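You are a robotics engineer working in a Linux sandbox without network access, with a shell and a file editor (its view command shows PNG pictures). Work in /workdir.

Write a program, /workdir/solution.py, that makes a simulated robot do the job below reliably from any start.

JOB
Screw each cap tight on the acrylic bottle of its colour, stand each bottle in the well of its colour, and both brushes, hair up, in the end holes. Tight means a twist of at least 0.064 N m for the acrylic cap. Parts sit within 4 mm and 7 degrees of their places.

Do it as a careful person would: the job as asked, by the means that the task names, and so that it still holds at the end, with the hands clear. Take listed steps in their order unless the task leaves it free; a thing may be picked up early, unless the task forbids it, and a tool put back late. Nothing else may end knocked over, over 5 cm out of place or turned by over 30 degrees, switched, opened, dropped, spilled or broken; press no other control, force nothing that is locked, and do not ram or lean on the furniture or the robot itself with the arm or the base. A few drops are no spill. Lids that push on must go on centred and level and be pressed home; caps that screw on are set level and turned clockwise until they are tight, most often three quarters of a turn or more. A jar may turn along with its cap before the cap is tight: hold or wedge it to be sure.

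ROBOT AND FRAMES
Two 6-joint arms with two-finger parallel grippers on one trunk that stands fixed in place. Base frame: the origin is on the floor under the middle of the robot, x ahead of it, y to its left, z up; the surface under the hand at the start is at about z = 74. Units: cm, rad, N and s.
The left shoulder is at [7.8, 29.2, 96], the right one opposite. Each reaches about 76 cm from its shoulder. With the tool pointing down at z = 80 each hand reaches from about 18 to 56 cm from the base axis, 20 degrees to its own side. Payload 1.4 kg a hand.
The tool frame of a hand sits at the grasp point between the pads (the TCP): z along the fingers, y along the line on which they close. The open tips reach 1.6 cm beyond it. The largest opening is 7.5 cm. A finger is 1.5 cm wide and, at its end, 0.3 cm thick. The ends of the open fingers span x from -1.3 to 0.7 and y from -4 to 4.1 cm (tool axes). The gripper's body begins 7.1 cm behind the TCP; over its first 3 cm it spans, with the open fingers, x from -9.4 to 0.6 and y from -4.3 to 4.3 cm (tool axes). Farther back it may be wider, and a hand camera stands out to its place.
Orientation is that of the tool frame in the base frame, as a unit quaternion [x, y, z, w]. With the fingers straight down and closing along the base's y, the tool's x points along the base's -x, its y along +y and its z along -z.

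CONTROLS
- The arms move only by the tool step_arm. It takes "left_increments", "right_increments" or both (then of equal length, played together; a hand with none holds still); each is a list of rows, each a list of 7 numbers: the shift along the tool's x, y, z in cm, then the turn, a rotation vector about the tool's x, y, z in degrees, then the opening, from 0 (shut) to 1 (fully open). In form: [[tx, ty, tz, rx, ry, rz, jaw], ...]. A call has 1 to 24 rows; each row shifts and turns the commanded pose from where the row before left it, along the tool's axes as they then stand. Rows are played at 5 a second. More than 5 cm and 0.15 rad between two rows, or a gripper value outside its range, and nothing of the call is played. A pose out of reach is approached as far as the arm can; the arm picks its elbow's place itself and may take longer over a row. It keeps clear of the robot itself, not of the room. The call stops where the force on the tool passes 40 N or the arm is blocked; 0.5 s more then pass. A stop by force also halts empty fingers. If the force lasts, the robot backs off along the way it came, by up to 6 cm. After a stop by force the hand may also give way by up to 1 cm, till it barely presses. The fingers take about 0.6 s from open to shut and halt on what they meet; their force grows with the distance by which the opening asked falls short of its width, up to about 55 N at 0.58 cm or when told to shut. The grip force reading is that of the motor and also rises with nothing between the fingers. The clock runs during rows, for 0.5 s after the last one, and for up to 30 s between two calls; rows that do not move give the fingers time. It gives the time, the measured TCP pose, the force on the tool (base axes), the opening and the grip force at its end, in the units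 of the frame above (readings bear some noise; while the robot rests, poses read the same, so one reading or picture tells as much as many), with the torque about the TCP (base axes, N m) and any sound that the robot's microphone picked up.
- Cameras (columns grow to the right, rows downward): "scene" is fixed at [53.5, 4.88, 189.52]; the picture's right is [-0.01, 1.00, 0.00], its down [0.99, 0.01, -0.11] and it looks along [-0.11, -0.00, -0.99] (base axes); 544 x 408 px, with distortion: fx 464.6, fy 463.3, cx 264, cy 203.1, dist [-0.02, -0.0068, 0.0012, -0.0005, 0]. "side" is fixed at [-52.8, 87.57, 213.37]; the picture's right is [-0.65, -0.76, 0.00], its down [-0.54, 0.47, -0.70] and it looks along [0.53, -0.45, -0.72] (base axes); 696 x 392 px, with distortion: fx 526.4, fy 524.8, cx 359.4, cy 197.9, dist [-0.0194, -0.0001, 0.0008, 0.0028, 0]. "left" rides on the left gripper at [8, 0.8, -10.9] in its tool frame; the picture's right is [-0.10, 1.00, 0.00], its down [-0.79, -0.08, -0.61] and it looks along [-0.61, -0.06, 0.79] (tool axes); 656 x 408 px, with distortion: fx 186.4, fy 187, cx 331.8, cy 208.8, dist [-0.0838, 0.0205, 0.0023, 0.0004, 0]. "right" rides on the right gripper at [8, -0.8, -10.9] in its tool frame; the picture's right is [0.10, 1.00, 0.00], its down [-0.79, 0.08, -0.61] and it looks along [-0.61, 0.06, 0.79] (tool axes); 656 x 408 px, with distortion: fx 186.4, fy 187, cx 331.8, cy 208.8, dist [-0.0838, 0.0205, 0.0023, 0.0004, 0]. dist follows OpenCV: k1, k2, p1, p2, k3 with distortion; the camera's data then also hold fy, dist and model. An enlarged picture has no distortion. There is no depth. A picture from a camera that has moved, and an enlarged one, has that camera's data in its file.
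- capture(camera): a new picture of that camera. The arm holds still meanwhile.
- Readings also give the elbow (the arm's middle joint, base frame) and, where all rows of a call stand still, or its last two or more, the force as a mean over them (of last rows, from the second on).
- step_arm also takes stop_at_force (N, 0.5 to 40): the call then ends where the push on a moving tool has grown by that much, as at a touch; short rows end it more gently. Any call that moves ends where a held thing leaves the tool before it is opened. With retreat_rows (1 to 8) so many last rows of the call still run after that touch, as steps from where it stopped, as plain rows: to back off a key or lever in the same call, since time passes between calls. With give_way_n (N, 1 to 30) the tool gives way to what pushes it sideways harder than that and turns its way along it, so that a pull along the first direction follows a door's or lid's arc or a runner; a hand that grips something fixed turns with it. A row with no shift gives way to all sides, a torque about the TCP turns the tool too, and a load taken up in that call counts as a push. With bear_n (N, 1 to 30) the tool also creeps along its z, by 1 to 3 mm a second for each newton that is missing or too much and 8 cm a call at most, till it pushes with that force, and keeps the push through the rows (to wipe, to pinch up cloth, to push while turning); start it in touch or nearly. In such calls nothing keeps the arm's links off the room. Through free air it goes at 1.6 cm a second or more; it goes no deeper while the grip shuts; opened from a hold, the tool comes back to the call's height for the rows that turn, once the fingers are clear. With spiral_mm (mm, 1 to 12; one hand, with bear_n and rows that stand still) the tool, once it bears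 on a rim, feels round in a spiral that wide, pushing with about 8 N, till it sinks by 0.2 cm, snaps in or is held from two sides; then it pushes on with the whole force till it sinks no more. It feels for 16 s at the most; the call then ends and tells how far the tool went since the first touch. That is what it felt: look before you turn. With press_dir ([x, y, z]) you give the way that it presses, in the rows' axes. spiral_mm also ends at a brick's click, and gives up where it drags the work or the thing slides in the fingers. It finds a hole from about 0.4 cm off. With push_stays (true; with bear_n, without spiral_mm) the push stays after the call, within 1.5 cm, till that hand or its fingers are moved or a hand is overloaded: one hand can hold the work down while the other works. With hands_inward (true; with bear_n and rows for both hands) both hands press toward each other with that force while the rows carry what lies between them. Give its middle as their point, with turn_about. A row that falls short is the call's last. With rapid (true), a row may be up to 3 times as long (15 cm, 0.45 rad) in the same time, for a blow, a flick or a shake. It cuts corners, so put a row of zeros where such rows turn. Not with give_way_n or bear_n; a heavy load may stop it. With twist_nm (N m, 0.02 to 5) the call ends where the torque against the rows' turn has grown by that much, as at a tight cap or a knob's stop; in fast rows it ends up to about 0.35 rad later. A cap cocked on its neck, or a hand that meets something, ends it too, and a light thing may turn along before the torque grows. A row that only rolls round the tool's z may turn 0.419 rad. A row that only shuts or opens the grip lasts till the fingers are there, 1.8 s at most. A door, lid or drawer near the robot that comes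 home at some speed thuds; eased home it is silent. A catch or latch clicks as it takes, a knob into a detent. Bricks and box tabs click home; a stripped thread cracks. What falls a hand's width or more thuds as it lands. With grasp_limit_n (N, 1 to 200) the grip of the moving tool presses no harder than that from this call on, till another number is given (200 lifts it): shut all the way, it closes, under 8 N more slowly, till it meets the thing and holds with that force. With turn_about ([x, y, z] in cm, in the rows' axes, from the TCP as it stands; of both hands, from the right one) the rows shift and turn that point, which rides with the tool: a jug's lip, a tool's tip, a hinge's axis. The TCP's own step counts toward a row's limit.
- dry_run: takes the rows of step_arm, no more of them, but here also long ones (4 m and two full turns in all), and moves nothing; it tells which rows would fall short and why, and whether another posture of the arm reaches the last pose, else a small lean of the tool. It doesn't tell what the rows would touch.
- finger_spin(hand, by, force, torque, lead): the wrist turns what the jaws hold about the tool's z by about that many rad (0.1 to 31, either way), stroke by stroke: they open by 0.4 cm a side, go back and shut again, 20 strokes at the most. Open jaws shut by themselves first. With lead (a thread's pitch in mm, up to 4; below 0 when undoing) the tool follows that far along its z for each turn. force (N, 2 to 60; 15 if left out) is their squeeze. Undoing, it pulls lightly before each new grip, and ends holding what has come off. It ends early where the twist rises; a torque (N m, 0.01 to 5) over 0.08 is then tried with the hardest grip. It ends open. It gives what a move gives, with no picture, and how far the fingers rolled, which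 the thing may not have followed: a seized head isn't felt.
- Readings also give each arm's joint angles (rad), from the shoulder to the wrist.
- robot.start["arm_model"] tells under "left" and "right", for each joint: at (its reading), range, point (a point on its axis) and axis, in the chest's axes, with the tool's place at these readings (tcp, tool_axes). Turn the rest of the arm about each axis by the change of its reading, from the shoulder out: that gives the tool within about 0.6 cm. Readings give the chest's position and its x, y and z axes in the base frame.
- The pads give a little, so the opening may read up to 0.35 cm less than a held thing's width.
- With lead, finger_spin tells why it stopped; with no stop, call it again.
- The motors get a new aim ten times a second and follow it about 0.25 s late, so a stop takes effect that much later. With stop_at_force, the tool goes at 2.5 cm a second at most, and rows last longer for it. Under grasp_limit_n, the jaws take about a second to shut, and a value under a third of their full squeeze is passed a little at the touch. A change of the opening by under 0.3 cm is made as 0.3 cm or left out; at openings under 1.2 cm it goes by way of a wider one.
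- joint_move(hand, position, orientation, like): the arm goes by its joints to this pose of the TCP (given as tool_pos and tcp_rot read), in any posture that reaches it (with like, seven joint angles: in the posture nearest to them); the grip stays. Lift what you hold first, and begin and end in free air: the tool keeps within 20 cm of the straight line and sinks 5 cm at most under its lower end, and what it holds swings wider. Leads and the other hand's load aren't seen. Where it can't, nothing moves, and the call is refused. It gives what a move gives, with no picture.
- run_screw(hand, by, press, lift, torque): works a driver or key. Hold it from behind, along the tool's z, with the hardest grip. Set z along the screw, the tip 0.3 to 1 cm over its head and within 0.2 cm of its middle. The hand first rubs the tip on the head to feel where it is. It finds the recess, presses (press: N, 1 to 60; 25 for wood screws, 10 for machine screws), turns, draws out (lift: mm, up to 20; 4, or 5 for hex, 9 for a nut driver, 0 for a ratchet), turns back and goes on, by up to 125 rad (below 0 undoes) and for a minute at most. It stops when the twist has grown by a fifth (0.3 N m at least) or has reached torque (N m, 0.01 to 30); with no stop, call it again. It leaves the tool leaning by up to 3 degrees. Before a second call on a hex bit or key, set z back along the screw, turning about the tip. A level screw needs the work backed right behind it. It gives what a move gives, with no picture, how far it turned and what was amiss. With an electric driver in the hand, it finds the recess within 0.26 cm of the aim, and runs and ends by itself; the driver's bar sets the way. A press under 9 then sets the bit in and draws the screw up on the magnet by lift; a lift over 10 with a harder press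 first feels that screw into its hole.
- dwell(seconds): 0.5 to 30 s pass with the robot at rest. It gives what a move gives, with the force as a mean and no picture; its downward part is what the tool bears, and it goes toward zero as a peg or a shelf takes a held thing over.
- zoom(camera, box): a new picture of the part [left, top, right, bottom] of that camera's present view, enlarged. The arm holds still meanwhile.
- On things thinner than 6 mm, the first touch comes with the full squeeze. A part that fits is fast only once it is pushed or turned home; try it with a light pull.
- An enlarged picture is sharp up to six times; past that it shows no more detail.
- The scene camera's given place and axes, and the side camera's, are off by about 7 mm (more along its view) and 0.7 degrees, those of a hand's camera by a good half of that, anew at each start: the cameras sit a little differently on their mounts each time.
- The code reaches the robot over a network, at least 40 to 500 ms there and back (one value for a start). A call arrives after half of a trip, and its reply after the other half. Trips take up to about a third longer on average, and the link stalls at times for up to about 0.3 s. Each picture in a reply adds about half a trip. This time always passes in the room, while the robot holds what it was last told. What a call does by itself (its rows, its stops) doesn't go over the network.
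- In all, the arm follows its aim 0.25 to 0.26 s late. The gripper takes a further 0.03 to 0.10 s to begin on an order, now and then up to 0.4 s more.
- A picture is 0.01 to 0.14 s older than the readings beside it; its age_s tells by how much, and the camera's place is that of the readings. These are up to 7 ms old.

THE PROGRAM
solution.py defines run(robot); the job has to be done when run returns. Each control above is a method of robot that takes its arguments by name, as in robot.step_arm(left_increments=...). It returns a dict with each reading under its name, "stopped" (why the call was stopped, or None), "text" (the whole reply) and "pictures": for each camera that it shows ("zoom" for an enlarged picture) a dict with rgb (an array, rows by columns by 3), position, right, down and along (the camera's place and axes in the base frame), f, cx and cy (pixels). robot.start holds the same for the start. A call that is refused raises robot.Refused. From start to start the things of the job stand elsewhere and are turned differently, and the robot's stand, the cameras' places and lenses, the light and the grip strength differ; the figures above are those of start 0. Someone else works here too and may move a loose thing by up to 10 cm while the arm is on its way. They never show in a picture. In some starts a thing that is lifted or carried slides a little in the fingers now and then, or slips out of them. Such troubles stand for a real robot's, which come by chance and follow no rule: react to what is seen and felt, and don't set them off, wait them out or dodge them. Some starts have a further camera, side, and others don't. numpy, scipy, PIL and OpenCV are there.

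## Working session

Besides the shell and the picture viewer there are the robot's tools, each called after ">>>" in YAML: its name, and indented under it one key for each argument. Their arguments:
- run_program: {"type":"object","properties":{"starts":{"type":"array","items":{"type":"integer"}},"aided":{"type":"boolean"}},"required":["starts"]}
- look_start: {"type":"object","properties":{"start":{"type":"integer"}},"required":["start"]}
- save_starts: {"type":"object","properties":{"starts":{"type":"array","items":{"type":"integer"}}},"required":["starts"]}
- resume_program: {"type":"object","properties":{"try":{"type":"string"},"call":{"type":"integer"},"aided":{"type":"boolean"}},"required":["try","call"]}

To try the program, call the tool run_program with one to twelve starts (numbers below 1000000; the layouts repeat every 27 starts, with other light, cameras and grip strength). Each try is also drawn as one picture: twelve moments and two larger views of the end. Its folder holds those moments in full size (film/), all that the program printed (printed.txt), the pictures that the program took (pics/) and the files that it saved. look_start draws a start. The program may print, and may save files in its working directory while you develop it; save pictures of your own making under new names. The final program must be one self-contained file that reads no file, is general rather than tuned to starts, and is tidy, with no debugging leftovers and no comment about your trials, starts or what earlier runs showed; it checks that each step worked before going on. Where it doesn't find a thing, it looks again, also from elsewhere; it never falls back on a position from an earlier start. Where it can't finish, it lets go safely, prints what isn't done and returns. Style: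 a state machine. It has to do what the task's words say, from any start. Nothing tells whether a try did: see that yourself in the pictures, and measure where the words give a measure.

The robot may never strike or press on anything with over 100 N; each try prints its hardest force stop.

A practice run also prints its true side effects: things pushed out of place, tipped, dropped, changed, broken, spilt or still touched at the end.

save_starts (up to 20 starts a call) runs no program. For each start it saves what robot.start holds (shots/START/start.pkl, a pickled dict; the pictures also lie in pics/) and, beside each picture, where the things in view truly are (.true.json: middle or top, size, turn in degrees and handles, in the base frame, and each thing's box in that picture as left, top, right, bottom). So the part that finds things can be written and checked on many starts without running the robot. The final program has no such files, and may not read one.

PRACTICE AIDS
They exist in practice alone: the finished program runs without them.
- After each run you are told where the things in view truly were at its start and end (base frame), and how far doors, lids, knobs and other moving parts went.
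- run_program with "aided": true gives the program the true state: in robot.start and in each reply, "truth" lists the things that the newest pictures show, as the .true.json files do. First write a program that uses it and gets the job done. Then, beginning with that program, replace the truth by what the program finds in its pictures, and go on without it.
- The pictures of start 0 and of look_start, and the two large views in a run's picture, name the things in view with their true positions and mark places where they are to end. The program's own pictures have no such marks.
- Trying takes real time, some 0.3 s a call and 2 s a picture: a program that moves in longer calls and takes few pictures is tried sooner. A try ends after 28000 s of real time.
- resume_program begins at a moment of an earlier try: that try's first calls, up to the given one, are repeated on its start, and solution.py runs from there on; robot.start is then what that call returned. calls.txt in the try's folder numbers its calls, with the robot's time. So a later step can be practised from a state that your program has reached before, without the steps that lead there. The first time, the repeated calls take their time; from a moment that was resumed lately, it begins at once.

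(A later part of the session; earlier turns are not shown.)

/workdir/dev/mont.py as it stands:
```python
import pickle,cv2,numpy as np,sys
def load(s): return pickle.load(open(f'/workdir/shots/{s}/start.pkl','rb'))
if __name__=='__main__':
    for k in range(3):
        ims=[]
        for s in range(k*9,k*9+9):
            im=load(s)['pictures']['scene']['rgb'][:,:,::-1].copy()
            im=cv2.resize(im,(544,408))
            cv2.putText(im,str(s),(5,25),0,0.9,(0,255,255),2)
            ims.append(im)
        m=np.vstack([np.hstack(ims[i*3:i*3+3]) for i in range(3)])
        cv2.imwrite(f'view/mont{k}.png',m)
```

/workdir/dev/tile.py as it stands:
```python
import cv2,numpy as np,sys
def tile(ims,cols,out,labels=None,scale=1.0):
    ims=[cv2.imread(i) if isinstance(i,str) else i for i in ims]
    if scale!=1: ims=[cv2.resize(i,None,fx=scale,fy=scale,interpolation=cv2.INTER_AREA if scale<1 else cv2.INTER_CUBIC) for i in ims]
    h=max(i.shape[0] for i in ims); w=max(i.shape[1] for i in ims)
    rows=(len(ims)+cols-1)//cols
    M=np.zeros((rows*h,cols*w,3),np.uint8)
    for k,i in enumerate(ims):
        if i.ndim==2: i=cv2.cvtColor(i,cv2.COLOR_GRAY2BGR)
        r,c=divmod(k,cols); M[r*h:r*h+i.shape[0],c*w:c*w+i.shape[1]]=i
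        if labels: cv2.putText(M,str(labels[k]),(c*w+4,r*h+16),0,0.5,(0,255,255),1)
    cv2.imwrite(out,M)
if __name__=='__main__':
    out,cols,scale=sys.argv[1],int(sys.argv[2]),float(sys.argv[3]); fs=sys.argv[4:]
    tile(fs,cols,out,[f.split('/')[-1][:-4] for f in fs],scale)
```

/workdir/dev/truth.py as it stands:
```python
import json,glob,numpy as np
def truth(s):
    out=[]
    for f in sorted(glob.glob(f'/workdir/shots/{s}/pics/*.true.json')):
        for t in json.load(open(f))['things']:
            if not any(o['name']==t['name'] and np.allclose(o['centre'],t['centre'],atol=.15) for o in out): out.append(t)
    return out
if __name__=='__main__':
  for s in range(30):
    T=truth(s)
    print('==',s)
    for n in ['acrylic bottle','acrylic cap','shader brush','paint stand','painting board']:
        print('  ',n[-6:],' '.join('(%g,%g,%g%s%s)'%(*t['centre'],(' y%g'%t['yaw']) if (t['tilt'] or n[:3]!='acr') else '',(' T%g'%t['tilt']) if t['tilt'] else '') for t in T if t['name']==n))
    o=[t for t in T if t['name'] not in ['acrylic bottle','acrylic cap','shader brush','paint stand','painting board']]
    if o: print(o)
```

```bash
cd /workdir && cat parts/80_finding*; cat dev/go.sh dev/build.sh; ls dev; cat dev/harness.py dev/trace.py 2>/dev/null
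```

```text
# ----------------------------------------------------------------- finding


def locate_camera(scene, view, spread, rng):
    """Correct a view's camera pose by the stand and the board; gives the number of edge points that agree."""
    points, tangents = scene.landmarks(view.place)
    near = ((points - view.place) @ view.axes[:, 2] > 3) & np.all(np.abs(view.project(points) / view.size - 0.5) < 0.7, 1)
    points, tangents, spread = points[near], tangents[near], np.repeat(spread, 3)

    def outline(correction, view):
        turn = from_vector(correction[..., :3])
        return (points - view.place - correction[..., None, 3:]) @ turn + view.place, tangents @ turn, near[near]

    if len(points) < 20:
        return 0
    guess = search_outline([view], outline, np.zeros(6), spread, rng, 1500)
    fit = max((fit_outline([view], outline, guess + np.append(np.zeros(3), slip), 1.5 * spread, prior=np.zeros(6))
               for slip in (scene.stand.slips() if spread[3] > 0.6 else np.zeros((1, 3)))), key=Fit.share)
    if fit.share() < 0.78 or fit.count() < 20:
        return 0
    view.axes, view.place = from_vector(fit.values[:3]) @ view.axes, view.place + fit.values[3:]
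    view.covariance = fit.covariance
    return fit.count()


def fit_stand(stand, view, solids, spread, rng):
    """The stand where a view with a known camera shows it, or None."""
    points, tangents = stand.edges(view.place)
    clear = in_sight(points, view.place, solids + stand.solids())

    def outline(pose, _):
        turn = inverse(about(2, pose[..., 3]))
        return (points - stand.origin) @ turn + stand.origin + pose[..., None, :3], tangents @ turn, clear

    spread = np.array([spread, spread, 0.1 if spread < 0.6 else 0.001, 0.05 * spread])
    guess = search_outline([view], outline, np.zeros(4), spread, rng, 1000)
    fit = max((fit_outline([view], outline, guess + np.append(slip, 0), spread)
               for slip in (stand.slips() if spread[0] > 0.6 else np.zeros((1, 3)))), key=Fit.share)
    x, y, z = stand.origin + fit.values[:3]
    return Stand(x, y, stand.yaw + fit.values[3], z) if fit.share() > 0.55 and fit.count() > 24 else None


@dataclass
class Sighting:
    """A thing fitted to pictures."""
    thing: Thing
    fit: Fit
    tint: np.ndarray                    # of its coloured parts
    painted: float                      # the share of these parts that has this tint
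    strain: float                       # how far it is from where it was expected, in squared spreads

    def fits(self):
        return self.fit.share() > 0.66 and self.fit.count() > 20

    def is_sure(self):
        """A cap that doesn't show its coloured top has to fit all the better."""
        return self.fits() and (self.fit.share() > 0.8 if self.thing.is_overturned() else self.painted > 0.7)

    def is_proof(self):
        """Whether it is enough to place a thing that was missing."""
        return self.is_sure() and self.fit.share() > 0.7 and self.fit.count() > 60

    def is_absent(self):
        return self.fit.shown.sum() > 24 and self.fit.share() < 0.5 and self.painted < 0.45

    def merit(self):
        return self.fit.share() + 0.4 * self.painted + 0.03 * np.log(self.fit.count() + 1) - 0.008 * min(self.strain, 20)


def likeness(tints, tint=None):
    """From 0 to 1, how plainly tints show a colour, or the colour of a given tint."""
    return np.clip((norm(tints) - 0.2) / 0.2, 0, 1) * (tint is None or unit(tints) @ unit(tint) > 0.9)


def fit_thing(thing, views, solids, spread, rng=None, side=None, slack=0.001):
    """Fit a thing to views. The spread is that of its shift to one side, to the other and along it, and of its tilts."""
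    side = across(thing.axis)[0] if side is None else side
    frame, spread = np.array([side, np.cross(thing.axis, side), thing.axis]), np.array(spread)

    def pose(values):
        return thing.middle + values[..., :3] @ frame, unit(thing.axis + values[..., 3:] @ frame[:2])

    def outline(values, view):
        points, tangents, usable = thing.shape.outline(*pose(values), view.place)
        return points, tangents, usable & clear[view]

    clear = {view: in_sight(thing.shape.outline(thing.middle, thing.axis, view.place)[0], view.place, solids + [thing])
             for view in views}
    guess = np.zeros(5) if rng is None else search_outline(views, outline, np.zeros(5), spread, rng, 750)
    fit = fit_outline(views, outline, guess, spread, (6, 4, 3, 2.5), np.zeros(5),
                      [slack * view.scale_at(thing.middle) for view in views])
    middle, axis = pose(fit.values)
    tints = [np.zeros((1, 2))]
    for view in views:
        points, facing = thing.shape.paint_points(middle, axis, view.place)
        pixels = view.project(points)
        tints.append(sample(view.tint, pixels)[facing & view.shows(pixels) & in_sight(points, view.place, solids)])
    tints = np.vstack(tints)
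    tint = np.median(tints, axis=0)
    return Sighting(replace(thing, middle=middle, axis=axis), fit, tint, likeness(tints, tint).mean(),
                    np.sum((fit.values / spread) ** 2))


def resting_spread(thing, shift):
    """The spread for fitting a thing that rests on something and may be off by about a shift."""
    if abs(thing.axis[2]) > 0.995:
        return shift, shift, 0.08, 0.008, 0.008
    if abs(thing.axis[2]) < 0.1:
        return shift, 0.15, shift, 0.03 + 1.5 * shift / thing.shape.length, 0.03
    return shift, shift, 0.25, 0.15, 0.15


def showing(views, point, most=7):
    """The views that show a point largest."""
    views = [view for view in views if view.shows(view.project(point), 6) and (point - view.place) @ view.axes[:, 2] > 3]
    views = sorted(views, key=lambda view: -view.scale_at(point))[:most]
    return [view for view in views if view.scale_at(point) > 0.45 * views[0].scale_at(point)]


def fit_resting(thing, views, solids, shift, rng):
    """Fit a thing that rests on something, leaving out the worst views where several others agree."""
    first = fit_thing(thing, views, solids, resting_spread(thing, shift), rng, slack=0.15)
    good = [view for view, shown, matched in zip(views, first.fit.shown, first.fit.matched) if matched > 0.6 * shown + 4]
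    if max(2, 0.4 * len(views)) <= len(good) < len(views):
        return fit_thing(first.thing, good, solids, resting_spread(thing, 0.2), slack=0.15)
    return first


def resting_poses(scene, shape, point, overturned):
    """Middles and axes of the ways in which a thing of that shape may rest with a part of it near a point."""
    def raised(spots, height):
        return spots * [1, 1, 0] + np.outer(scene.support(spots) + height, UP)

    around = np.arange(-3, 4) * (0.4 if shape is CAP else 0.25)
    upright = raised(point + np.stack(grid(around, around, 0), 1), shape.length / 2)
    poses = [(middle, UP) for middle in upright] if shape is CAP or point[2] > BOARD_Z + 4 else []
    if point[2] < BOARD_Z + 4 and (overturned or shape is not CAP):
        azimuths = about(2, degrees(0, 358, 2 if shape is BRUSH else 10))[..., 0]
        for height in {CAP: [0.5, 1.6], BRUSH: [1, 3, 5, 7, 9, 11, 13, 18.6]}.get(shape, [0.4, 1.0, 6.5, 7.2, 8.0]):
            for rest in (0, REST_HEIGHT) if shape is BRUSH else (0,):
                poses += zip(raised(point + (shape.length / 2 - height) * azimuths, shape.radius + rest), azimuths)
    if shape is CAP:
        outward = unit([-scene.inside_board(point + step) for step in np.eye(3)] + scene.inside_board(point))
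        poses += [(middle, -UP) for middle in upright if overturned]
        poses += [(middle * [1, 1, 0] + (BOARD_Z + 0.95) * UP, unit(UP + slope * outward))
                  for middle in upright[np.abs(scene.inside_board(upright)) < 1.6] for slope in (0.25, 0.45)]
    return np.array(poses)


def likeliest(shape, poses, views, tint):
    """The one of some poses that suits the edges and a tint in the views best: its merit, and the thing."""
    merits = outline_merit(views, lambda trials, view: shape.outline(trials[:, 0], trials[:, 1], view.place), poses)
    for view in views:
        points, facing = shape.paint_points(poses[:, 0], poses[:, 1], view.place)
        pixels = view.project(points)
        painted = np.where(facing & view.shows(pixels), likeness(sample(view.tint, pixels), tint), 0.4)
        merits += 0.4 / len(views) * painted.mean(1)
    return merits.max(), Thing(shape, None, *poses[merits.argmax()])


def best_sighting(scene, shapes, point, views, rng, overturned):
    """The thing that explains best what the views show at a point, or None."""
    views = showing(views, point)
    guesses = [likeliest(shape, poses, views, None) for shape in shapes if views
               for poses in np.array_split(resting_poses(scene, shape, point, overturned), 3)]
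    guesses.sort(key=lambda guess: -guess[0])
    sightings = [fit_resting(thing, views, scene.solids(), 0.35, rng)
                 for merit, thing in guesses[:4] if merit > max(0.28, guesses[0][0] - 0.12)]
    best = max(sightings, key=Sighting.merit, default=None)
    if best and best.thing.shape is not CAP and best.thing.tilt() > 1:
        line, reach = best.thing, best.thing.shape.length
        for way in (1, -1):
            poses = np.array([(middle, way * line.axis) for middle in line.at(np.arange(0, reach, 0.2))])
            slid = likeliest(line.shape, poses, views, best.tint)[1]
            sightings.append(fit_resting(slid, showing(views, slid.middle) or views, scene.solids(), 0.15, None))
    return max(filter(Sighting.is_proof, sightings), key=Sighting.merit, default=None)


def vivid_spots(scene, views, height):
    """Points at a height above the board where the views agree on a colour that nothing known explains."""
    xs, ys = np.arange(-22, 27.1, 0.3), np.arange(-58, 58.1, 0.3)
    points = scene.on_board(xs, ys, BOARD_Z + height)
    votes, count = np.zeros(len(points)), 0.6
    known = [solid.centre + cube(0, 1) * (solid.half + 0.2) @ solid.axes.T
             for solid in scene.solids() if solid.half.max() < 30 and solid not in scene.rests]
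    for view in views:
        mask = np.zeros(view.rgb.shape[:2], np.float32)
        for corners in known:
            if ((corners - view.place) @ view.axes[:, 2]).min() > 1:
                cv2.fillConvexPoly(mask, cv2.convexHull(view.project(corners).astype(np.int32)), 1)
        pixels = view.project(points)
        shown = view.shows(pixels) & (sample(mask, pixels) < 0.5)
        votes, count = votes + shown * likeness(sample(view.tint, pixels)), count + shown
    chart = cv2.GaussianBlur((votes / count).reshape(len(xs), len(ys)), (0, 0), 1.5 if height < 4 else 3.0)
    peaks = np.flatnonzero((chart == cv2.dilate(chart, np.ones((11, 11)))) & (chart > 0.36))
    spots, merits = points[peaks], chart.ravel()[peaks]
    return spots[np.argsort(-merits - (scene.inside_board(spots) > -2))][:40]


def paint_of(scene, tint):
    """The well whose mark has a tint, or None."""
    cosines = scene.hues @ unit(tint)
    return int(cosines.argmax()) if cosines.max() > 0.85 and norm(tint) > 0.25 else None


def identify(scene, sighting):
    """The missing thing that a sighting shows, or None."""
    seen, paint = sighting.thing, paint_of(scene, sighting.tint)
    kind = {BRUSH: scene.brushes, CAP: scene.caps}.get(seen.shape, scene.bottles)
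    missing = [thing for thing in scene.missing() if thing in kind]
    if seen.shape is BRUSH:
        return missing[0] if missing and norm(sighting.tint) > 0.3 else None
    if seen.is_overturned() and len(missing) == 1:
        return missing[0]
    return next((thing for thing in missing if thing.paint == paint), None)


def refit(scene, thing, views, rng=None, screens=()):
    """The best sighting of a known thing at its place, in any shape that it may have; None if no view shows it."""
    views = showing(views, thing.middle)
    return max((fit_resting(scene.settled(thing).shaped(shape), views, scene.solids([thing]) + list(screens), 0.25, rng)
                for shape in thing.looks() if views), key=Sighting.merit, default=None)


def review(scene, views, rng):
    """Check the known things against the views; those that are gone become missing."""
    for thing in scene.things():
        sighting = thing.middle is not None and refit(scene, thing, views, rng)
        if sighting and sighting.is_sure():
            thing.update(sighting.thing)
        elif sighting and sighting.is_absent():
            thing.middle = None


def search(scene, views, rng, overturned):
    """Look for the missing things in the views; gives the vivid spots that stay unexplained."""
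    for thing in scene.missing():
        for foot in scene.homes(thing):
            if scene.room_at(foot + 7.5 * UP) > 0:
                sighting = refit(scene, thing.put(foot), views, rng)
                if thing.middle is None and sighting and sighting.is_proof() and identify(scene, sighting) is thing:
                    thing.update(sighting.thing)
    spots = []
    for height in (7.2, 1.8):
        for point in vivid_spots(scene, views, height):
            shapes = [shape for shape in [BOTTLE] + SCREWING + ([CAP, BRUSH] if height < 4 else [])
                      if any(shape in thing.looks() for thing in scene.missing())]
            if scene.room_at(point) > 0.5:
                sighting = best_sighting(scene, shapes, point, views, rng, overturned)
                thing = sighting and scene.room_at(sighting.thing.middle) > 0.3 and identify(scene, sighting)
                if thing:
                    thing.update(sighting.thing)
                spots.append(point)
    return [point for point in spots if scene.room_at(point) > 1.5]
#!/bin/bash
# go.sh "python config line(s)": build with harness; e.g. go.sh "RESUME=('019_start2',80); MODES={None:'0b'}"
cd /workdir; python3 - "$1" <<'Q'
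import sys
open('dev/trace_cfg.py','w').write(open('dev/trace.py').read().replace('#CONFIG',sys.argv[1]))
Q
dev/build.sh dev/harness.py dev/trace_cfg.py
#!/bin/bash
# build.sh [extra files]: parts + extras -> solution.py ; parts -> dev/lib.py
cd /workdir
python3 - "$@" <<'P'
import sys,glob
src='\n\n\n'.join(open(f).read().strip('\n') for f in sorted(glob.glob('parts/*.py')))+'\n'
open('dev/lib.py','w').write(src)
open('solution.py','w').write(src+''.join('\n\n'+open(f).read() for f in sys.argv[1:]))
P
python3 -m py_compile solution.py
base.py
build.sh
cal0.pkl
ck_s0cal.pkl
ck_s6above.pkl
ck_s6cal.pkl
close0.pkl
close20.pkl
ed.py
exp1.py
exp10.py
exp11.py
exp2.py
exp3.py
exp4.py
exp5.py
exp6.py
exp7.py
exp8.py
exp9.py
fit0.py
fit1.py
fit2.py
go.sh
grid.py
harness.py
ld.py
lg.sh
lib.py
mk_close.py
mk_close2.py
mk_poses.py
mont.py
plan_all.sh
poses.pkl
survey0.pkl
survey11.pkl
survey16.pkl
survey2.pkl
survey24.pkl
survey26.pkl
survey28.pkl
survey4.pkl
survey6.pkl
survey8.pkl
t_b.py
t_b2.py
t_bar.py
t_bias.py
t_cal.py
t_chroma.py
t_dbg.py
t_drift.py
t_find.py
t_fitv.py
t_k.py
t_lock.py
t_model.py
t_model2.py
t_plan.py
t_prof.py
t_rec.py
t_refit.py
t_res.py
t_route.py
t_sends.py
t_stand.py
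tile.py
trace.py
trace_cfg.py
truth.py
import pickle, time, traceback
np.set_printoptions(precision=2,suppress=True,linewidth=200)
_S1,_S2=SCREWING[1:3]
LOGF=open('log.txt','w')
def P(*a): print(*a,file=LOGF,flush=True)
class Counting:
    """robot wrapper that counts calls (for resume_program) """
    def __init__(s,robot,n=0): s.__dict__.update(r=robot,n=n,start=robot.start,Refused=robot.Refused,last=robot.start,t=robot.start['t'],truth=[])
    def __getattr__(s,k):
        f=getattr(s.r,k)
        def g(**kw):
            s.last=f(**kw); s.n+=1; s.t=s.last.get('t',s.t)
            if s.last.get('pictures') and s.last.get('truth') is not None: s.truth=s.last['truth']
            if s.last.get('stopped'): P('   [call %d %s stopped: %s]'%(s.n,k,s.last['stopped']))
            odd={k:v for k,v in s.last.items() if not k.startswith(('left_','right_','chest')) and 'joints allow' not in k and k not in ('stopped','text','t','pictures','truth')}
            if odd and k!='zoom': P('   [call %d %s]'%(s.n,str(odd)[:300]))
            return s.last
        return g
def dump(path,robot,obj):
    class Pk(pickle.Pickler):
        def persistent_id(s,o):
            if o is robot: return 'robot'
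            if isinstance(o,type) and globals().get(o.__name__) is o: return 'cls:'+o.__name__
            if isinstance(o,State): return 'state:'+o.name
            if isinstance(o,Shape): return next(('cls:'+k for k in ('CAP','BOTTLE','CAPPED','LOOSE','BRUSH','_S1','_S2') if globals()[k] is o),None)
        def reducer_override(s,o):
            if isinstance(o,View):
                return (object.__new__,(View,),{k:(None if k=='hidden' else v) for k,v in o.__dict__.items() if k not in ('edge_field','tint','softened','rgb')})
            return NotImplemented
    with open(path,'wb') as f: Pk(f).dump(obj)
def load_state(path,robot):
    class Up(pickle.Unpickler):
        def persistent_load(s,p): return robot if p=='robot' else State[p[6:]] if p[:6]=='state:' else globals()[p[4:]]
    return Up(open(path,'rb')).load()
RESUME=None
MODES={}
#CONFIG
_T0=time.process_time(); REC=[]
def _truth_of(thing,scene):
    """nearest true thing of that kind, in my frame"""
    R=_R[0]; st=[t for t in R.truth if t['name']=='paint stand']
    if st: _R[1]=Stand(*st[0]['centre'][:2],np.radians(st[0]['yaw']+90))
    if _R[1] is None or scene.stand is None: return None
    name={'cap':'acrylic cap','bottle':'acrylic bottle','brush':'shader brush'}[thing.shape.name]
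    ref=thing.at(4.4) if name=='acrylic bottle' else thing.middle
    C=[(scene.stand.at(_R[1].local(np.array(t['centre']))),t) for t in R.truth if t['name']==name]
    if not C: return None
    c,t=min(C,key=lambda x:norm(x[0]-ref)); return ref-c,t
def _err(thing,scene):
    x=_truth_of(thing,scene)
    return '' if x is None else 'err %s tilt %.1f/%s'%(x[0],np.degrees(thing.tilt()),x[1]['tilt'])
def _near(name,p):
    C=[t for t in _R[0].truth if t['name']==name]
    if not C or _R[1] is None: return None
    p=_R[1].at(_J[0].scene.stand.local(p)); t=min(C,key=lambda t:norm(t['centre']-p)); return t['centre'],t['yaw'],t['tilt']
_R=[None,None]; _J=[None]
def wrap(cls,name,before=None,after=None):
    f=getattr(cls,name) if isinstance(cls,type) else globals()[name]
    def g(*a,**k):
        if before: before(*a,**k)
        r=f(*a,**k)
        if after: after(r,*a,**k)
        return r
    if isinstance(cls,type): setattr(cls,name,g)
    else: globals()[name]=g
def slim(v):
    w=object.__new__(View); w.__dict__.update({k:x for k,x in v.__dict__.items() if k not in('rgb','hidden','edge_field','tint','softened')}); return w
def _look(view,cam,points):
    view.call=_R[0].n
    if isinstance(cam,HandCamera): view.hand=(cam.arm.pose(),cam.arm.gap)
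wrap(Camera,'look',after=_look)
_deep=[0]
def _fit(r,thing,views,solids,spread,rng=None,side=None,slack=0.001):
    if _J[0].state.name not in('SURVEY','VERIFY'):
        REC.append(dict(thing=replace(thing),views=[slim(v) for v in views],solids=solids,spread=spread,side=side,slack=slack,out=r.thing,share=r.fit.share(),truth=_truth_of(r.thing,_J[0].scene)))
        if slack<.01: P('      fit #%d %s L%.2f sp %.2f share %.2f n %d paint %.2f d %s %s'%(views[0].call,thing.shape.name,thing.shape.length,spread[1],r.fit.share(),r.fit.count(),r.painted,r.thing.middle-thing.middle,_err(r.thing,_J[0].scene)))
        elif r.is_absent(): P('      ABSENT #%d %s share %.2f n %d paint %.2f'%(views[0].call,thing,r.fit.share(),r.fit.count(),r.painted))
wrap(None,'fit_thing',after=_fit)
wrap(None,'fit_stand',after=lambda r,stand,view,*a: P('      stand #%d'%view.call,r and (r.origin-stand.origin,round(np.degrees(r.yaw-stand.yaw),2))))
wrap(Arm,'settle',after=lambda r,a,q,tol,pt: P('      settle %.2f/%.2f n%d'%(a.miss(q,pt),tol,_R[0].n)))
wrap(Arm,'calibrate',after=lambda r,a,v: len(v)>=8 and P('   cal',a.name,len(v),'%.2f'%r,np.degrees(a.errors[:6]),a.errors[6:9],np.degrees(a.errors[9:14]),a.errors[14:17]))
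SENDS=[]
def _send(r,a,aims,**o):
    import sys
    names=[]; f=sys._getframe()
    while f:
        if f.f_code.co_name not in('g','_send','run','<module>','_run_code'): names.append(f.f_code.co_name)
        f=f.f_back
    SENDS.append(dict(n=_R[0].n,t=_R[0].t,side=a.side,aims=np.array(aims),q=a.q,force=a.force,moment=_R[0].last[a.name+'_moment'],gap=a.gap,where=names[:5],stopped=r,errors=a.errors))
wrap(Arm,'send',after=_send)
def _glide(r,a,tcp,axes,stride=1.0,push=0.0):
    if stride==0.4: P('      down push %d: off %s F %s'%(push,a.pose()[0]-tcp,a.force))
wrap(Arm,'glide',after=_glide)
wrap(Worker,'close_on',after=lambda r,w,a,tcp,axes,th,width,f: P('      closed gap %.2f off %s'%(a.gap,a.pose()[0]-tcp)))
wrap(Worker,'inspect_load',after=lambda r,w,a,v: P('    load',a.load.middle,a.load.axis,'slid',r and round(r,2)))
wrap(Worker,'stroke',after=lambda r,w,a,tcp,arc,push: P('    stroke %.0f of %d stopped %s'%(np.degrees(r[0]),10*len(arc)-10,r[1]),_near('acrylic cap',tcp),_near('acrylic bottle',tcp)))
wrap(Worker,'hangs_on',after=lambda r,w,a,b: P('    hangs',r,_near('acrylic bottle',b.middle)))
def _placed(r,w,arm,thing,goals,onto=None):
    t=onto or thing
    P('    placed',t,t.at(0),'home' if w.scene.is_home(t) else '',_near({'cap':'acrylic cap','bottle':'acrylic bottle','brush':'shader brush'}[thing.shape.name],t.middle),onto and _near('acrylic bottle',t.middle))
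wrap(Worker,'place',after=_placed)
def _survey(r,job):
    for t in job.scene.things(): P('     ',t,t.shape.length,'MISSING' if t.middle is None else (t.middle,_err(t,job.scene)))
wrap(Job,'survey',after=_survey)
def _desc(t):
    tcp,ax=t.arm.pose(t.pick)
    return '%s %s cost %.2f lean %.0f held %.0f from %s -> %s %s%s'%(t.thing,t.arm.name,t.cost,np.degrees(np.arccos(-ax[2,2])),np.degrees(np.arctan2(t.held.axis[0],-t.held.axis[2])),t.thing.middle,t.goal.at(0),'LYING' if t.goal.tilt()>1 else '','ONTO' if t.onto else '')
def _state(name):
    f=getattr(Job,name)
    def g(job):
        R=_R[0]
        if name in('choose','survey') and job.scene.hues is not None: dump('ck_%d.pkl'%R.n,R,job)
        P('%s call %d t %.0f cpu %.0f'%(name.upper(),R.n,R.t,time.process_time()-_T0),_desc(job.transfer) if name=='pick' else job.subject if name=='tighten' else '')
        try: return f(job)
        except Exception as e:
            P('  !!! %r'%e, '' if isinstance(e,Trouble) else traceback.format_exc()); raise
    setattr(Job,name,g)
for _n in 'start survey choose pick place tighten recover verify finish'.split(): _state(_n)
import os
START=int(os.getcwd().split('start')[-1].split('_')[0])
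def _limit(job):
    m=MODES.get(START,MODES.get(None))
    if m is None or job.scene.hues is None: return
    sc=job.scene
    for t in sc.bottles+sc.caps+sc.brushes:
        want=('b' in m) if t.shape is BRUSH else str(t.paint) in m
        if not want: t.failures=99
    if all(sc.is_home(t) or t.failures>=MOST_FAILURES for t in sc.bottles+sc.brushes):
        if '+' in m:
            MODES[START]=None
            for t in sc.bottles+sc.caps+sc.brushes: t.failures%=99
        else: job.searches=9
wrap(Job,'choose',before=_limit)
def run(robot):
    R=_R[0]=Counting(robot,RESUME[1] if RESUME else 0)
    _J[0]=load_state('/workdir/runs/%s/ck_%d.pkl'%RESUME,R) if RESUME else Job(R)
    if RESUME: _J[0].early_views=[]
    try: _J[0].run()
    finally:
        dump('rec.pkl',R,REC); dump('sends.pkl',R,SENDS); print('calls',R.n,'t',R.t,'cpu %.0f'%(time.process_time()-_T0))
```

```bash
cd /workdir && ls runs/021_start13 | head -30; cat dev/t_sends.py; cat dev/ld.py
```

```text
calls.txt
ck_124.pkl
ck_159.pkl
ck_178.pkl
ck_198.pkl
ck_226.pkl
ck_327.pkl
ck_357.pkl
ck_391.pkl
ck_419.pkl
ck_453.pkl
ck_459.pkl
ck_493.pkl
film
film.png
log.txt
pics
printed.txt
rec.pkl
sends.pkl
solution.py
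import sys; sys.path.insert(0,'/workdir/dev')
from ld import *
S=unpickle('runs/%s/sends.pkl'%sys.argv[1]); a,b=int(sys.argv[2]),int(sys.argv[3])
for s in S:
    if a<=s['n']<=b:
        A=s['aims'][-1]; p=forward(s['side'],np.array([A,s['q']]))[0]
        print(s['n'],'%.0f'%s['t'],s['side'],'/'.join(s['where'][:3])[:28].ljust(28),len(s['aims']),'q',s['q'],'aim-q',np.round((A-s['q'])*1000).astype(int),'d',p[0]-p[1],'F',s['force'],(s['stopped'] or '')[:20])
import os; os.environ["OPENBLAS_NUM_THREADS"]="1"
import sys,pickle; sys.path.insert(0,'/workdir/dev')
import lib,__main__
from lib import *
lib._S1,lib._S2=SCREWING[1:3]
from tile import tile
np.set_printoptions(precision=2,suppress=True,linewidth=200)
def unpickle(f):
    class Up(pickle.Unpickler):
        def find_class(s,m,n): return getattr(lib,n) if hasattr(lib,n) and not m.startswith('numpy') else super().find_class(m,n)
        def persistent_load(s,p): return None if p=='robot' else lib.State[p[6:]] if p[:6]=='state:' else getattr(lib,p[4:])
    return Up(open(f,"rb")).load()
import json,glob
def pic(f):
    j=json.load(open(f[:-4]+'.json')); j['rgb']=cv2.imread(f)[:,:,::-1].copy(); return j
from mont import load
from truth import truth
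class FakeRobot:
    def __init__(s,st): s.start=st
def axis_of(t):
    y,k=np.radians(t['yaw']),np.radians(t['tilt']); return about(2,y)@about(0,k)@UP
def true_scene(s,T=None):
    T=T or truth(s); r=FakeRobot(load(s%27 if s>39 else s)); arms=[Arm(r,h) for h in('left','right')]; sc=Scene(arms)
    S=[t for t in T if t['name']=='paint stand'][0]; sc.stand=Stand(*S['centre'][:2],np.radians(S['yaw']+90)); sc.lay_board()
    for name,L in (('acrylic bottle',sc.bottles[::-1]),('acrylic cap',sc.caps[::-1]),('shader brush',sc.brushes)):
        for t,th in zip([t for t in T if t['name']==name],L): th.middle=np.array(t['centre'],float); th.axis=axis_of(t)
    return sc
def draw(v,pts,col=(0,255,0),im=None,use=None):
    im=v.rgb[:,:,::-1].copy() if im is None else im
    px=v.project(pts)
    for p in (px if use is None else px[use]): cv2.circle(im,tuple(np.clip(p,-1e4,1e4).round().astype(int)),1,col,-1)
    return im
def survey(s):
    """recorded survey of start s, and the true things in its frame"""
    D=unpickle(f'/workdir/dev/survey{s}.pkl'); st=D['stand']
    for v in D['over']+D['sweep']+D['cal'][0]+D['cal'][1]:
        if v.hidden is not None: v.hidden=v.hidden.astype(np.float32)
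    sc=true_scene(s); R=st.axes@sc.stand.axes.T
    for c in sc.caps:
        if c.tilt()>0.05:
            l=(c.middle-sc.board.centre)@sc.board.axes
            out=sc.board.axes@([np.sign(l[0]),0,0] if BOARD_HALF[0]-abs(l[0])<BOARD_HALF[1]-abs(l[1]) else [0,np.sign(l[1]),0])
            t=c.tilt(); c.axis=np.cos(t)*UP+np.sin(t)*out
    for t in sc.things(): t.middle=st.at(sc.stand.local(t.middle)); t.axis=R@t.axis
    sc.stand=st; sc.lay_board()
    D['true']=sc; return D
SURVEYS=[0,2,4,6,8,11,16,24,26,28]
```

```bash
cd /workdir && grep -n -v "fit #" runs/021_start13/log.txt | cut -c1-190 | head -150
```

```text
1:START call 0 t 0 cpu 0 
2:      stand #6 (array([0.19, 0.29, 0.  ]), np.float64(1.45))
3:   cal right 8 0.82 [-0.76  0.39 -0.12  2.56 -0.69 -2.09] [ 1.05  0.99 -0.4 ] [-0.31 -0.53 -0.23  0.07 -0.02] [-0.44  0.05  0.47]
4:   cal left 8 2.86 [ 0.17 -0.86 -0.36 -3.94 -1.75  1.26] [-1.27  0.91 -0.96] [ 0.84 -1.06 -0.15 -0.04 -0.03] [-0.06  0.17  0.1 ]
5:   cal left 9 2.81 [ 0.18 -0.65 -0.14 -4.33 -1.67  1.27] [-1.33  0.95 -0.71] [ 0.78 -1.06 -0.17 -0.05 -0.03] [-0.04  0.17  0.13]
6:   cal left 10 2.72 [ 0.2  -0.46 -0.26 -4.29 -1.62  1.26] [-1.34  0.94 -0.76] [ 0.71 -1.13 -0.17 -0.06 -0.03] [-0.05  0.15  0.04]
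7:   cal left 11 2.90 [-0.03  0.19 -0.83 -4.46 -1.42  0.97] [-1.76  0.91 -0.34] [ 0.53 -0.9  -0.12 -0.09 -0.02] [0.03 0.15 0.23]
8:   cal left 12 2.82 [-0.02  0.27 -0.78 -4.61 -1.38  0.97] [-1.78  0.94 -0.22] [ 0.51 -0.86 -0.14 -0.08 -0.02] [0.03 0.14 0.25]
9:   cal left 13 2.75 [ 0.02  0.33 -0.58 -4.9  -1.35  1.01] [-1.8   0.99 -0.04] [ 0.51 -0.84 -0.16 -0.08 -0.02] [0.04 0.15 0.29]
10:   cal left 14 2.67 [ 0.03  0.36 -0.55 -4.92 -1.38  1.01] [-1.79  1.   -0.01] [ 0.51 -0.87 -0.16 -0.07 -0.02] [0.05 0.14 0.3 ]
11:   cal left 15 2.58 [ 0.06  0.33 -0.53 -4.9  -1.38  1.04] [-1.76  1.   -0.06] [ 0.51 -0.88 -0.18 -0.08 -0.02] [0.03 0.14 0.27]
12:  !!! Trouble("the left hand's camera doesn't make out the stand") 
13:RECOVER call 68 t 163 cpu 6 
14:START call 69 t 164 cpu 6 
15:      stand #75 (array([0.18, 0.29, 0.  ]), np.float64(1.43))
16:   cal right 8 0.84 [-0.98  0.2   0.27  2.11 -0.66 -2.1 ] [ 1.    1.04 -0.16] [-0.39 -0.34 -0.27  0.09 -0.02] [-0.42  0.05  0.51]
17:   cal left 8 1.33 [ 0.03  0.65 -1.54 -4.25 -1.05  0.74] [-2.12  1.07 -0.05] [ 0.26 -0.56 -0.16 -0.05 -0.02] [0.07 0.11 0.47]
18:SURVEY call 124 t 298 cpu 10 
19:      stand #127 (array([-0.02, -0.01, -0.06]), np.float64(-0.02))
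20:   cal left 12 1.46 [ 0.29  0.07 -1.43 -3.55 -1.31  1.07] [-1.62  1.06 -0.95] [ 0.4  -0.92 -0.27 -0.08 -0.02] [-0.04  0.05  0.1 ]
21:   cal right 14 1.00 [-0.97  0.39  0.04  2.74 -0.72 -2.13] [ 1.14  1.13 -0.69] [-0.2  -0.83 -0.28  0.08 -0.02] [-0.46  0.04  0.32]
22:      the bottle of well 1 8.82 (array([38.7 , 23.81, 78.96]), 'err [-0.03 -0.02 -0.05] tilt 0.1/0')
23:      the bottle of well 2 8.82 (array([44.55, 37.99, 78.97]), 'err [-0.03  0.02 -0.05] tilt 0.6/0')
24:      the bottle of well 3 8.82 (array([ 36.75, -27.8 ,  78.99]), 'err [ 0.03 -0.05 -0.02] tilt 1.9/0')
25:      the bottle of well 4 8.82 (array([33.14, 15.43, 79.01]), 'err [-0.01  0.05 -0.01] tilt 0.4/0')
26:      the bottle of well 5 8.82 (array([ 50.14, -35.15,  79.09]), 'err [-0.    0.04  0.07] tilt 0.7/0')
27:      a brush 19.5 (array([41.13, -1.11, 76.28]), 'err [-0.05 -0.02 -0.02] tilt 89.7/90')
28:      a brush 19.5 (array([36.35, -1.11, 76.23]), 'err [-0.04 -0.06 -0.07] tilt 89.1/90')
29:      the cap of well 1 2.12 (array([31.24, -9.89, 75.61]), 'err [-0.06  0.01  0.11] tilt 23.1/25')
30:      the cap of well 2 2.12 (array([ 39.78, -18.61,  75.66]), 'err [-0.03 -0.03  0.05] tilt 0.2/0')
31:      the cap of well 3 2.12 (array([39.08, 18.7 , 75.69]), 'err [-0.   -0.03  0.09] tilt 0.1/0')
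32:      the cap of well 4 2.12 (array([ 63.41, -19.92,  75.72]), 'err [ 0.01 -0.01  0.12] tilt 0.2/0')
33:      the cap of well 5 2.12 (array([37.81, 36.29, 75.65]), 'err [ 0.05 -0.05  0.05] tilt 0.4/0')
34:CHOOSE call 159 t 355 cpu 20 
35:PICK call 159 t 355 cpu 22 the bottle of well 2 left cost 1.40 lean 1 held 0 from [44.55 37.99 78.97] -> [47.68 28.54 74.6 ] 
37:      settle 0.09/0.09 n166
38:      closed gap 3.42 off [ 0.17  0.06 -0.11]
39:PLACE call 167 t 379 cpu 22 
42:    load [-0.13  0.04  0.3 ] [ 0.01  0.   -1.  ] slid 0.39
45:    load [-0.13  0.05  0.36] [ 0.01 -0.   -1.  ] slid 0.08
46:      settle 0.06/0.15 n172
49:    load [-0.11  0.1   0.32] [ 0.01 -0.01 -1.  ] slid 0.07
50:      settle 0.16/0.20 n174
51:      down push 0: off [-0.1   0.01  0.07] F [-7.   0.9  1.7]
53:    placed the bottle of well 2 [47.48 28.53 74.66]  ([46.5, 27.8, 79.0], -151.0, 0) None
54:CHOOSE call 178 t 395 cpu 23 
55:PICK call 178 t 395 cpu 25 the cap of well 2 right cost 5.06 lean 15 held -15 from [ 39.78 -18.61  75.66] -> [39.52 12.62 74.6 ] 
57:      settle 0.05/0.09 n188
58:      closed gap 2.70 off [-0.   -0.06 -0.03]
59:PLACE call 189 t 421 cpu 25 
62:    load [ 0.02 -0.02  1.22] [-0.26 -0.   -0.97] slid 0.07
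65:    load [ 0.05 -0.07  1.23] [-0.25  0.   -0.97] slid 0.05
66:      settle 0.08/0.20 n194
67:      down push 0: off [-0.04 -0.16  0.22] F [4.9 6.4 8.3]
69:    placed the cap of well 2 [39.59 12.58 74.73]  ([38.8, 11.9, 75.6], 110.0, 0) None
70:CHOOSE call 198 t 435 cpu 25 
71:PICK call 198 t 435 cpu 26 the cap of well 2 left cost 1.80 lean 10 held -10 from [39.58 12.59 75.79] -> [47.38 28.5  82.99] ONTO
73:      settle 0.05/0.09 n208
74:      closed gap 2.70 off [-0.1   0.01 -0.21]
75:PLACE call 209 t 461 cpu 26 
78:    load [-0.15  0.05  1.03] [-0.17  0.   -0.99] slid 0.09
81:    load [-0.26  0.12  1.15] [-0.17  0.   -0.99] slid 0.19
83:      settle 0.18/0.15 n216
86:    load [-0.3   0.12  1.17] [-0.16  0.   -0.99] slid 0.04
88:      settle 0.06/0.07 n218
89:      down push 0: off [ 0.06 -0.    0.23] F [-0.9  1.   7.8]
90:      down push 6: off [ 0.14 -0.   -0.11] F [-0.3  0.7  7.5]
93:    hangs True ([46.4, 27.8, 80.0], -151.0, 1)
94:      down push 0: off [-0.12  0.03 -0.01] F [0.2 0.4 4.6]
99:    placed the bottle of well 2 [47.23 28.26 74.64]  ([46.4, 27.9, 84.0], 141.0, 0) ([46.4, 27.9, 79.0], -151.0, 0)
100:CHOOSE call 226 t 485 cpu 27 
101:TIGHTEN call 226 t 485 cpu 27 the bottle of well 2
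106:      settle 0.08/0.09 n232
107:      closed gap 2.66 off [ 0.06  0.   -0.03]
108:    stroke 149 of 150 stopped False ([46.4, 27.9, 84.0], 141.0, 0) ([46.4, 27.9, 79.0], -151.0, 0)
113:      settle 0.07/0.09 n241
114:      closed gap 2.66 off [-0.08  0.02  0.02]
115:   [call 244 step_arm stopped: stopped in row 3 (left hand): the torque grew by the amount asked; the commanded pose is now the measured one]
116:   [call 244 {'stopped in row 3 (left hand)': 'the torque grew by the amount asked; the commanded pose is now the measured one'}]
117:    stroke 6 of 150 stopped True ([46.6, 27.8, 83.8], -9.0, 0) ([46.6, 27.8, 79.0], -152.0, 0)
122:      settle 0.07/0.09 n249
123:      closed gap 2.66 off [0.04 0.   0.  ]
124:    stroke 29 of 30 stopped False ([46.6, 27.8, 83.8], -14.0, 0) ([46.6, 27.8, 79.0], -152.0, 0)
129:      settle 0.06/0.09 n257
130:      closed gap 2.66 off [0.01 0.02 0.01]
131:    stroke 149 of 150 stopped False ([46.7, 28.3, 83.8], -44.0, 0) ([46.7, 28.3, 79.0], -152.0, 0)
136:      settle 0.02/0.09 n266
137:      closed gap 2.66 off [ 0.03  0.   -0.03]
138:    stroke 149 of 150 stopped False ([46.5, 28.4, 83.7], 166.0, 0) ([46.5, 28.4, 79.0], -153.0, 0)
143:      settle 0.04/0.09 n275
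144:      closed gap 2.66 off [ 0.01  0.04 -0.06]
145:   [call 278 step_arm stopped: stopped in row 3 (left hand): the torque grew by the amount asked; the commanded pose is now the measured one]
146:   [call 278 {'stopped in row 3 (left hand)': 'the torque grew by the amount asked; the commanded pose is now the measured one'}]
147:    stroke 8 of 150 stopped True ([46.4, 28.8, 83.6], 16.0, 0) ([46.4, 28.8, 79.0], -155.0, 0)
152:      settle 0.05/0.09 n283
153:      closed gap 2.66 off [ 0.06 -0.01 -0.02]
154:    stroke 29 of 30 stopped False ([46.4, 28.8, 83.6], 10.0, 0) ([46.4, 28.8, 79.0], -154.0, 0)
159:      settle 0.02/0.09 n293
160:      closed gap 2.63 off [ 0.01 -0.02  0.03]
161:    stroke 149 of 150 stopped False ([46.4, 29.0, 83.5], -20.0, 0) ([46.4, 29.0, 79.0], -155.0, 0)
166:      settle 0.07/0.09 n302
167:      closed gap 2.66 off [-0.01  0.03 -0.12]
168:    stroke 69 of 70 stopped False ([46.3, 29.2, 83.4], -170.0, 0) ([46.3, 29.2, 79.0], -156.0, 0)
173:      settle 0.08/0.09 n311
174:      closed gap 2.63 off [-0.05 -0.05 -0.03]
175:   [call 314 step_arm stopped: stopped in row 3 (left hand): the torque grew by the amount asked; the commanded pose is now the measured one]
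176:   [call 314 {'stopped in row 3 (left hand)': 'the torque grew by the amount asked; the commanded pose is now the measured one'}]
177:    stroke 3 of 30 stopped True ([46.1, 29.3, 83.4], 120.0, 0) ([46.1, 29.3, 79.0], -172.0, 0)
182:      settle 0.07/0.09 n319
183:      closed gap 2.63 off [-0.06 -0.03  0.01]
184:   [call 322 step_arm stopped: stopped in row 3 (left hand): the torque grew by the amount asked; the commanded pose is now the measured one]
185:   [call 322 {'stopped in row 3 (left hand)': 'the torque grew by the amount asked; the commanded pose is now the measured one'}]
186:    stroke 3 of 30 stopped True ([46.1, 29.3, 83.4], 118.0, 0) ([46.1, 29.3, 79.0], -174.0, 0)
191:CHOOSE call 327 t 658 cpu 32 
192:PICK call 327 t 658 cpu 34 the bottle of well 2 left cost 2.98 lean 40 held -40 from [47.06 29.84 79.4 ] -> [53.33 -6.92 75.2 ] 
194:      settle 0.12/0.09 n336
195:      closed gap 3.42 off [-0.08  0.1  -0.05]
196:PLACE call 337 t 677 cpu 34 
199:    load [0.08 0.01 1.42] [-0.63 -0.   -0.78] slid 0.37
202:    load [ 0.5  -0.07  1.67] [-0.64  0.   -0.77] slid 0.53
203:      stand #341 None
204:  !!! Trouble('the stand is not to be seen where it should be') 
205:RECOVER call 341 t 685 cpu 35 
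208:    load [0.08 0.07 1.38] [-0.7   0.   -0.71] slid 0.75
211:    load [0.04 0.07 1.36] [-0.71  0.   -0.71] slid 0.05
214:    load [0.12 0.06 1.31] [-0.71  0.   -0.71] slid 0.1
215:      settle 0.14/0.15 n350
218:    load [0.16 0.1  1.3 ] [-0.71  0.   -0.7 ] slid 0.06
219:      settle 0.19/0.20 n353
220:      down push 0: off [-0.29  0.06 -0.28] F [-0.8 -0.5  3.2]
222:    placed the bottle of well 2 [47.23 30.51 74.2 ]  ([46.2, 30.0, 79.0], -175.0, 0) None
223:SURVEY call 357 t 708 cpu 36 
224:      stand #359 (array([-0.01, -0.02, -0.05]), np.float64(-0.02))
225:   cal left 16 1.42 [ 0.26  0.13 -1.58 -3.45 -1.3   0.98] [-1.65  1.   -0.98] [ 0.37 -0.89 -0.28 -0.08 -0.02] [-0.03  0.08  0.07]
226:   cal right 20 0.96 [-0.93  0.5   0.06  2.72 -0.68 -2.11] [ 1.15  1.11 -0.67] [-0.15 -0.92 -0.28  0.08 -0.02] [-0.45  0.04  0.32]
227:      the bottle of well 1 8.82 (array([38.77, 23.83, 78.95]), 'err [ 0.03 -0.   -0.06] tilt 1.2/0')
228:      the bottle of well 2 9.850000000000001 (array([46.85, 30.53, 79.26]), 'err [-0.06 -0.02 -0.26] tilt 1.0/0')
229:      the bottle of well 3 8.82 (array([ 36.66, -27.86,  78.93]), 'err [-0.06 -0.11 -0.08] tilt 2.3/0')
230:      the bottle of well 4 8.82 (array([33.09, 15.36, 78.99]), 'err [-0.06 -0.02 -0.02] tilt 0.6/0')
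231:      the bottle of well 5 8.82 (array([ 50.12, -35.16,  79.08]), 'err [-0.02  0.02  0.07] tilt 0.5/0')
232:      a brush 19.5 (array([41.16, -1.14, 76.3 ]), 'err [-0.03 -0.05  0.  ] tilt 89.9/90')
233:      a brush 19.5 (array([36.29, -1.12, 76.19]), 'err [-0.1  -0.07 -0.11] tilt 90.6/90')
234:      the cap of well 1 2.12 (array([31.23, -9.92, 75.66]), 'err [-0.07 -0.02  0.16] tilt 23.1/24')
235:      the cap of well 3 2.12 (array([39.09, 18.75, 75.65]), 'err [0.   0.02 0.05] tilt 0.5/0')
236:      the cap of well 4 2.12 (array([ 63.44, -19.93,  75.67]), 'err [ 0.04 -0.01  0.07] tilt 0.3/0')
237:      the cap of well 5 2.12 (array([37.78, 36.31, 75.7 ]), 'err [ 0.02 -0.03  0.1 ] tilt 0.4/0')
238:CHOOSE call 391 t 757 cpu 40 
239:PICK call 391 t 757 cpu 42 the bottle of well 2 left cost 3.07 lean 39 held -40 from [46.85 30.53 79.26] -> [53.33 -6.92 75.2 ] 
241:      settle 0.07/0.09 n400
242:      closed gap 3.42 off [-0.01  0.   -0.04]
```

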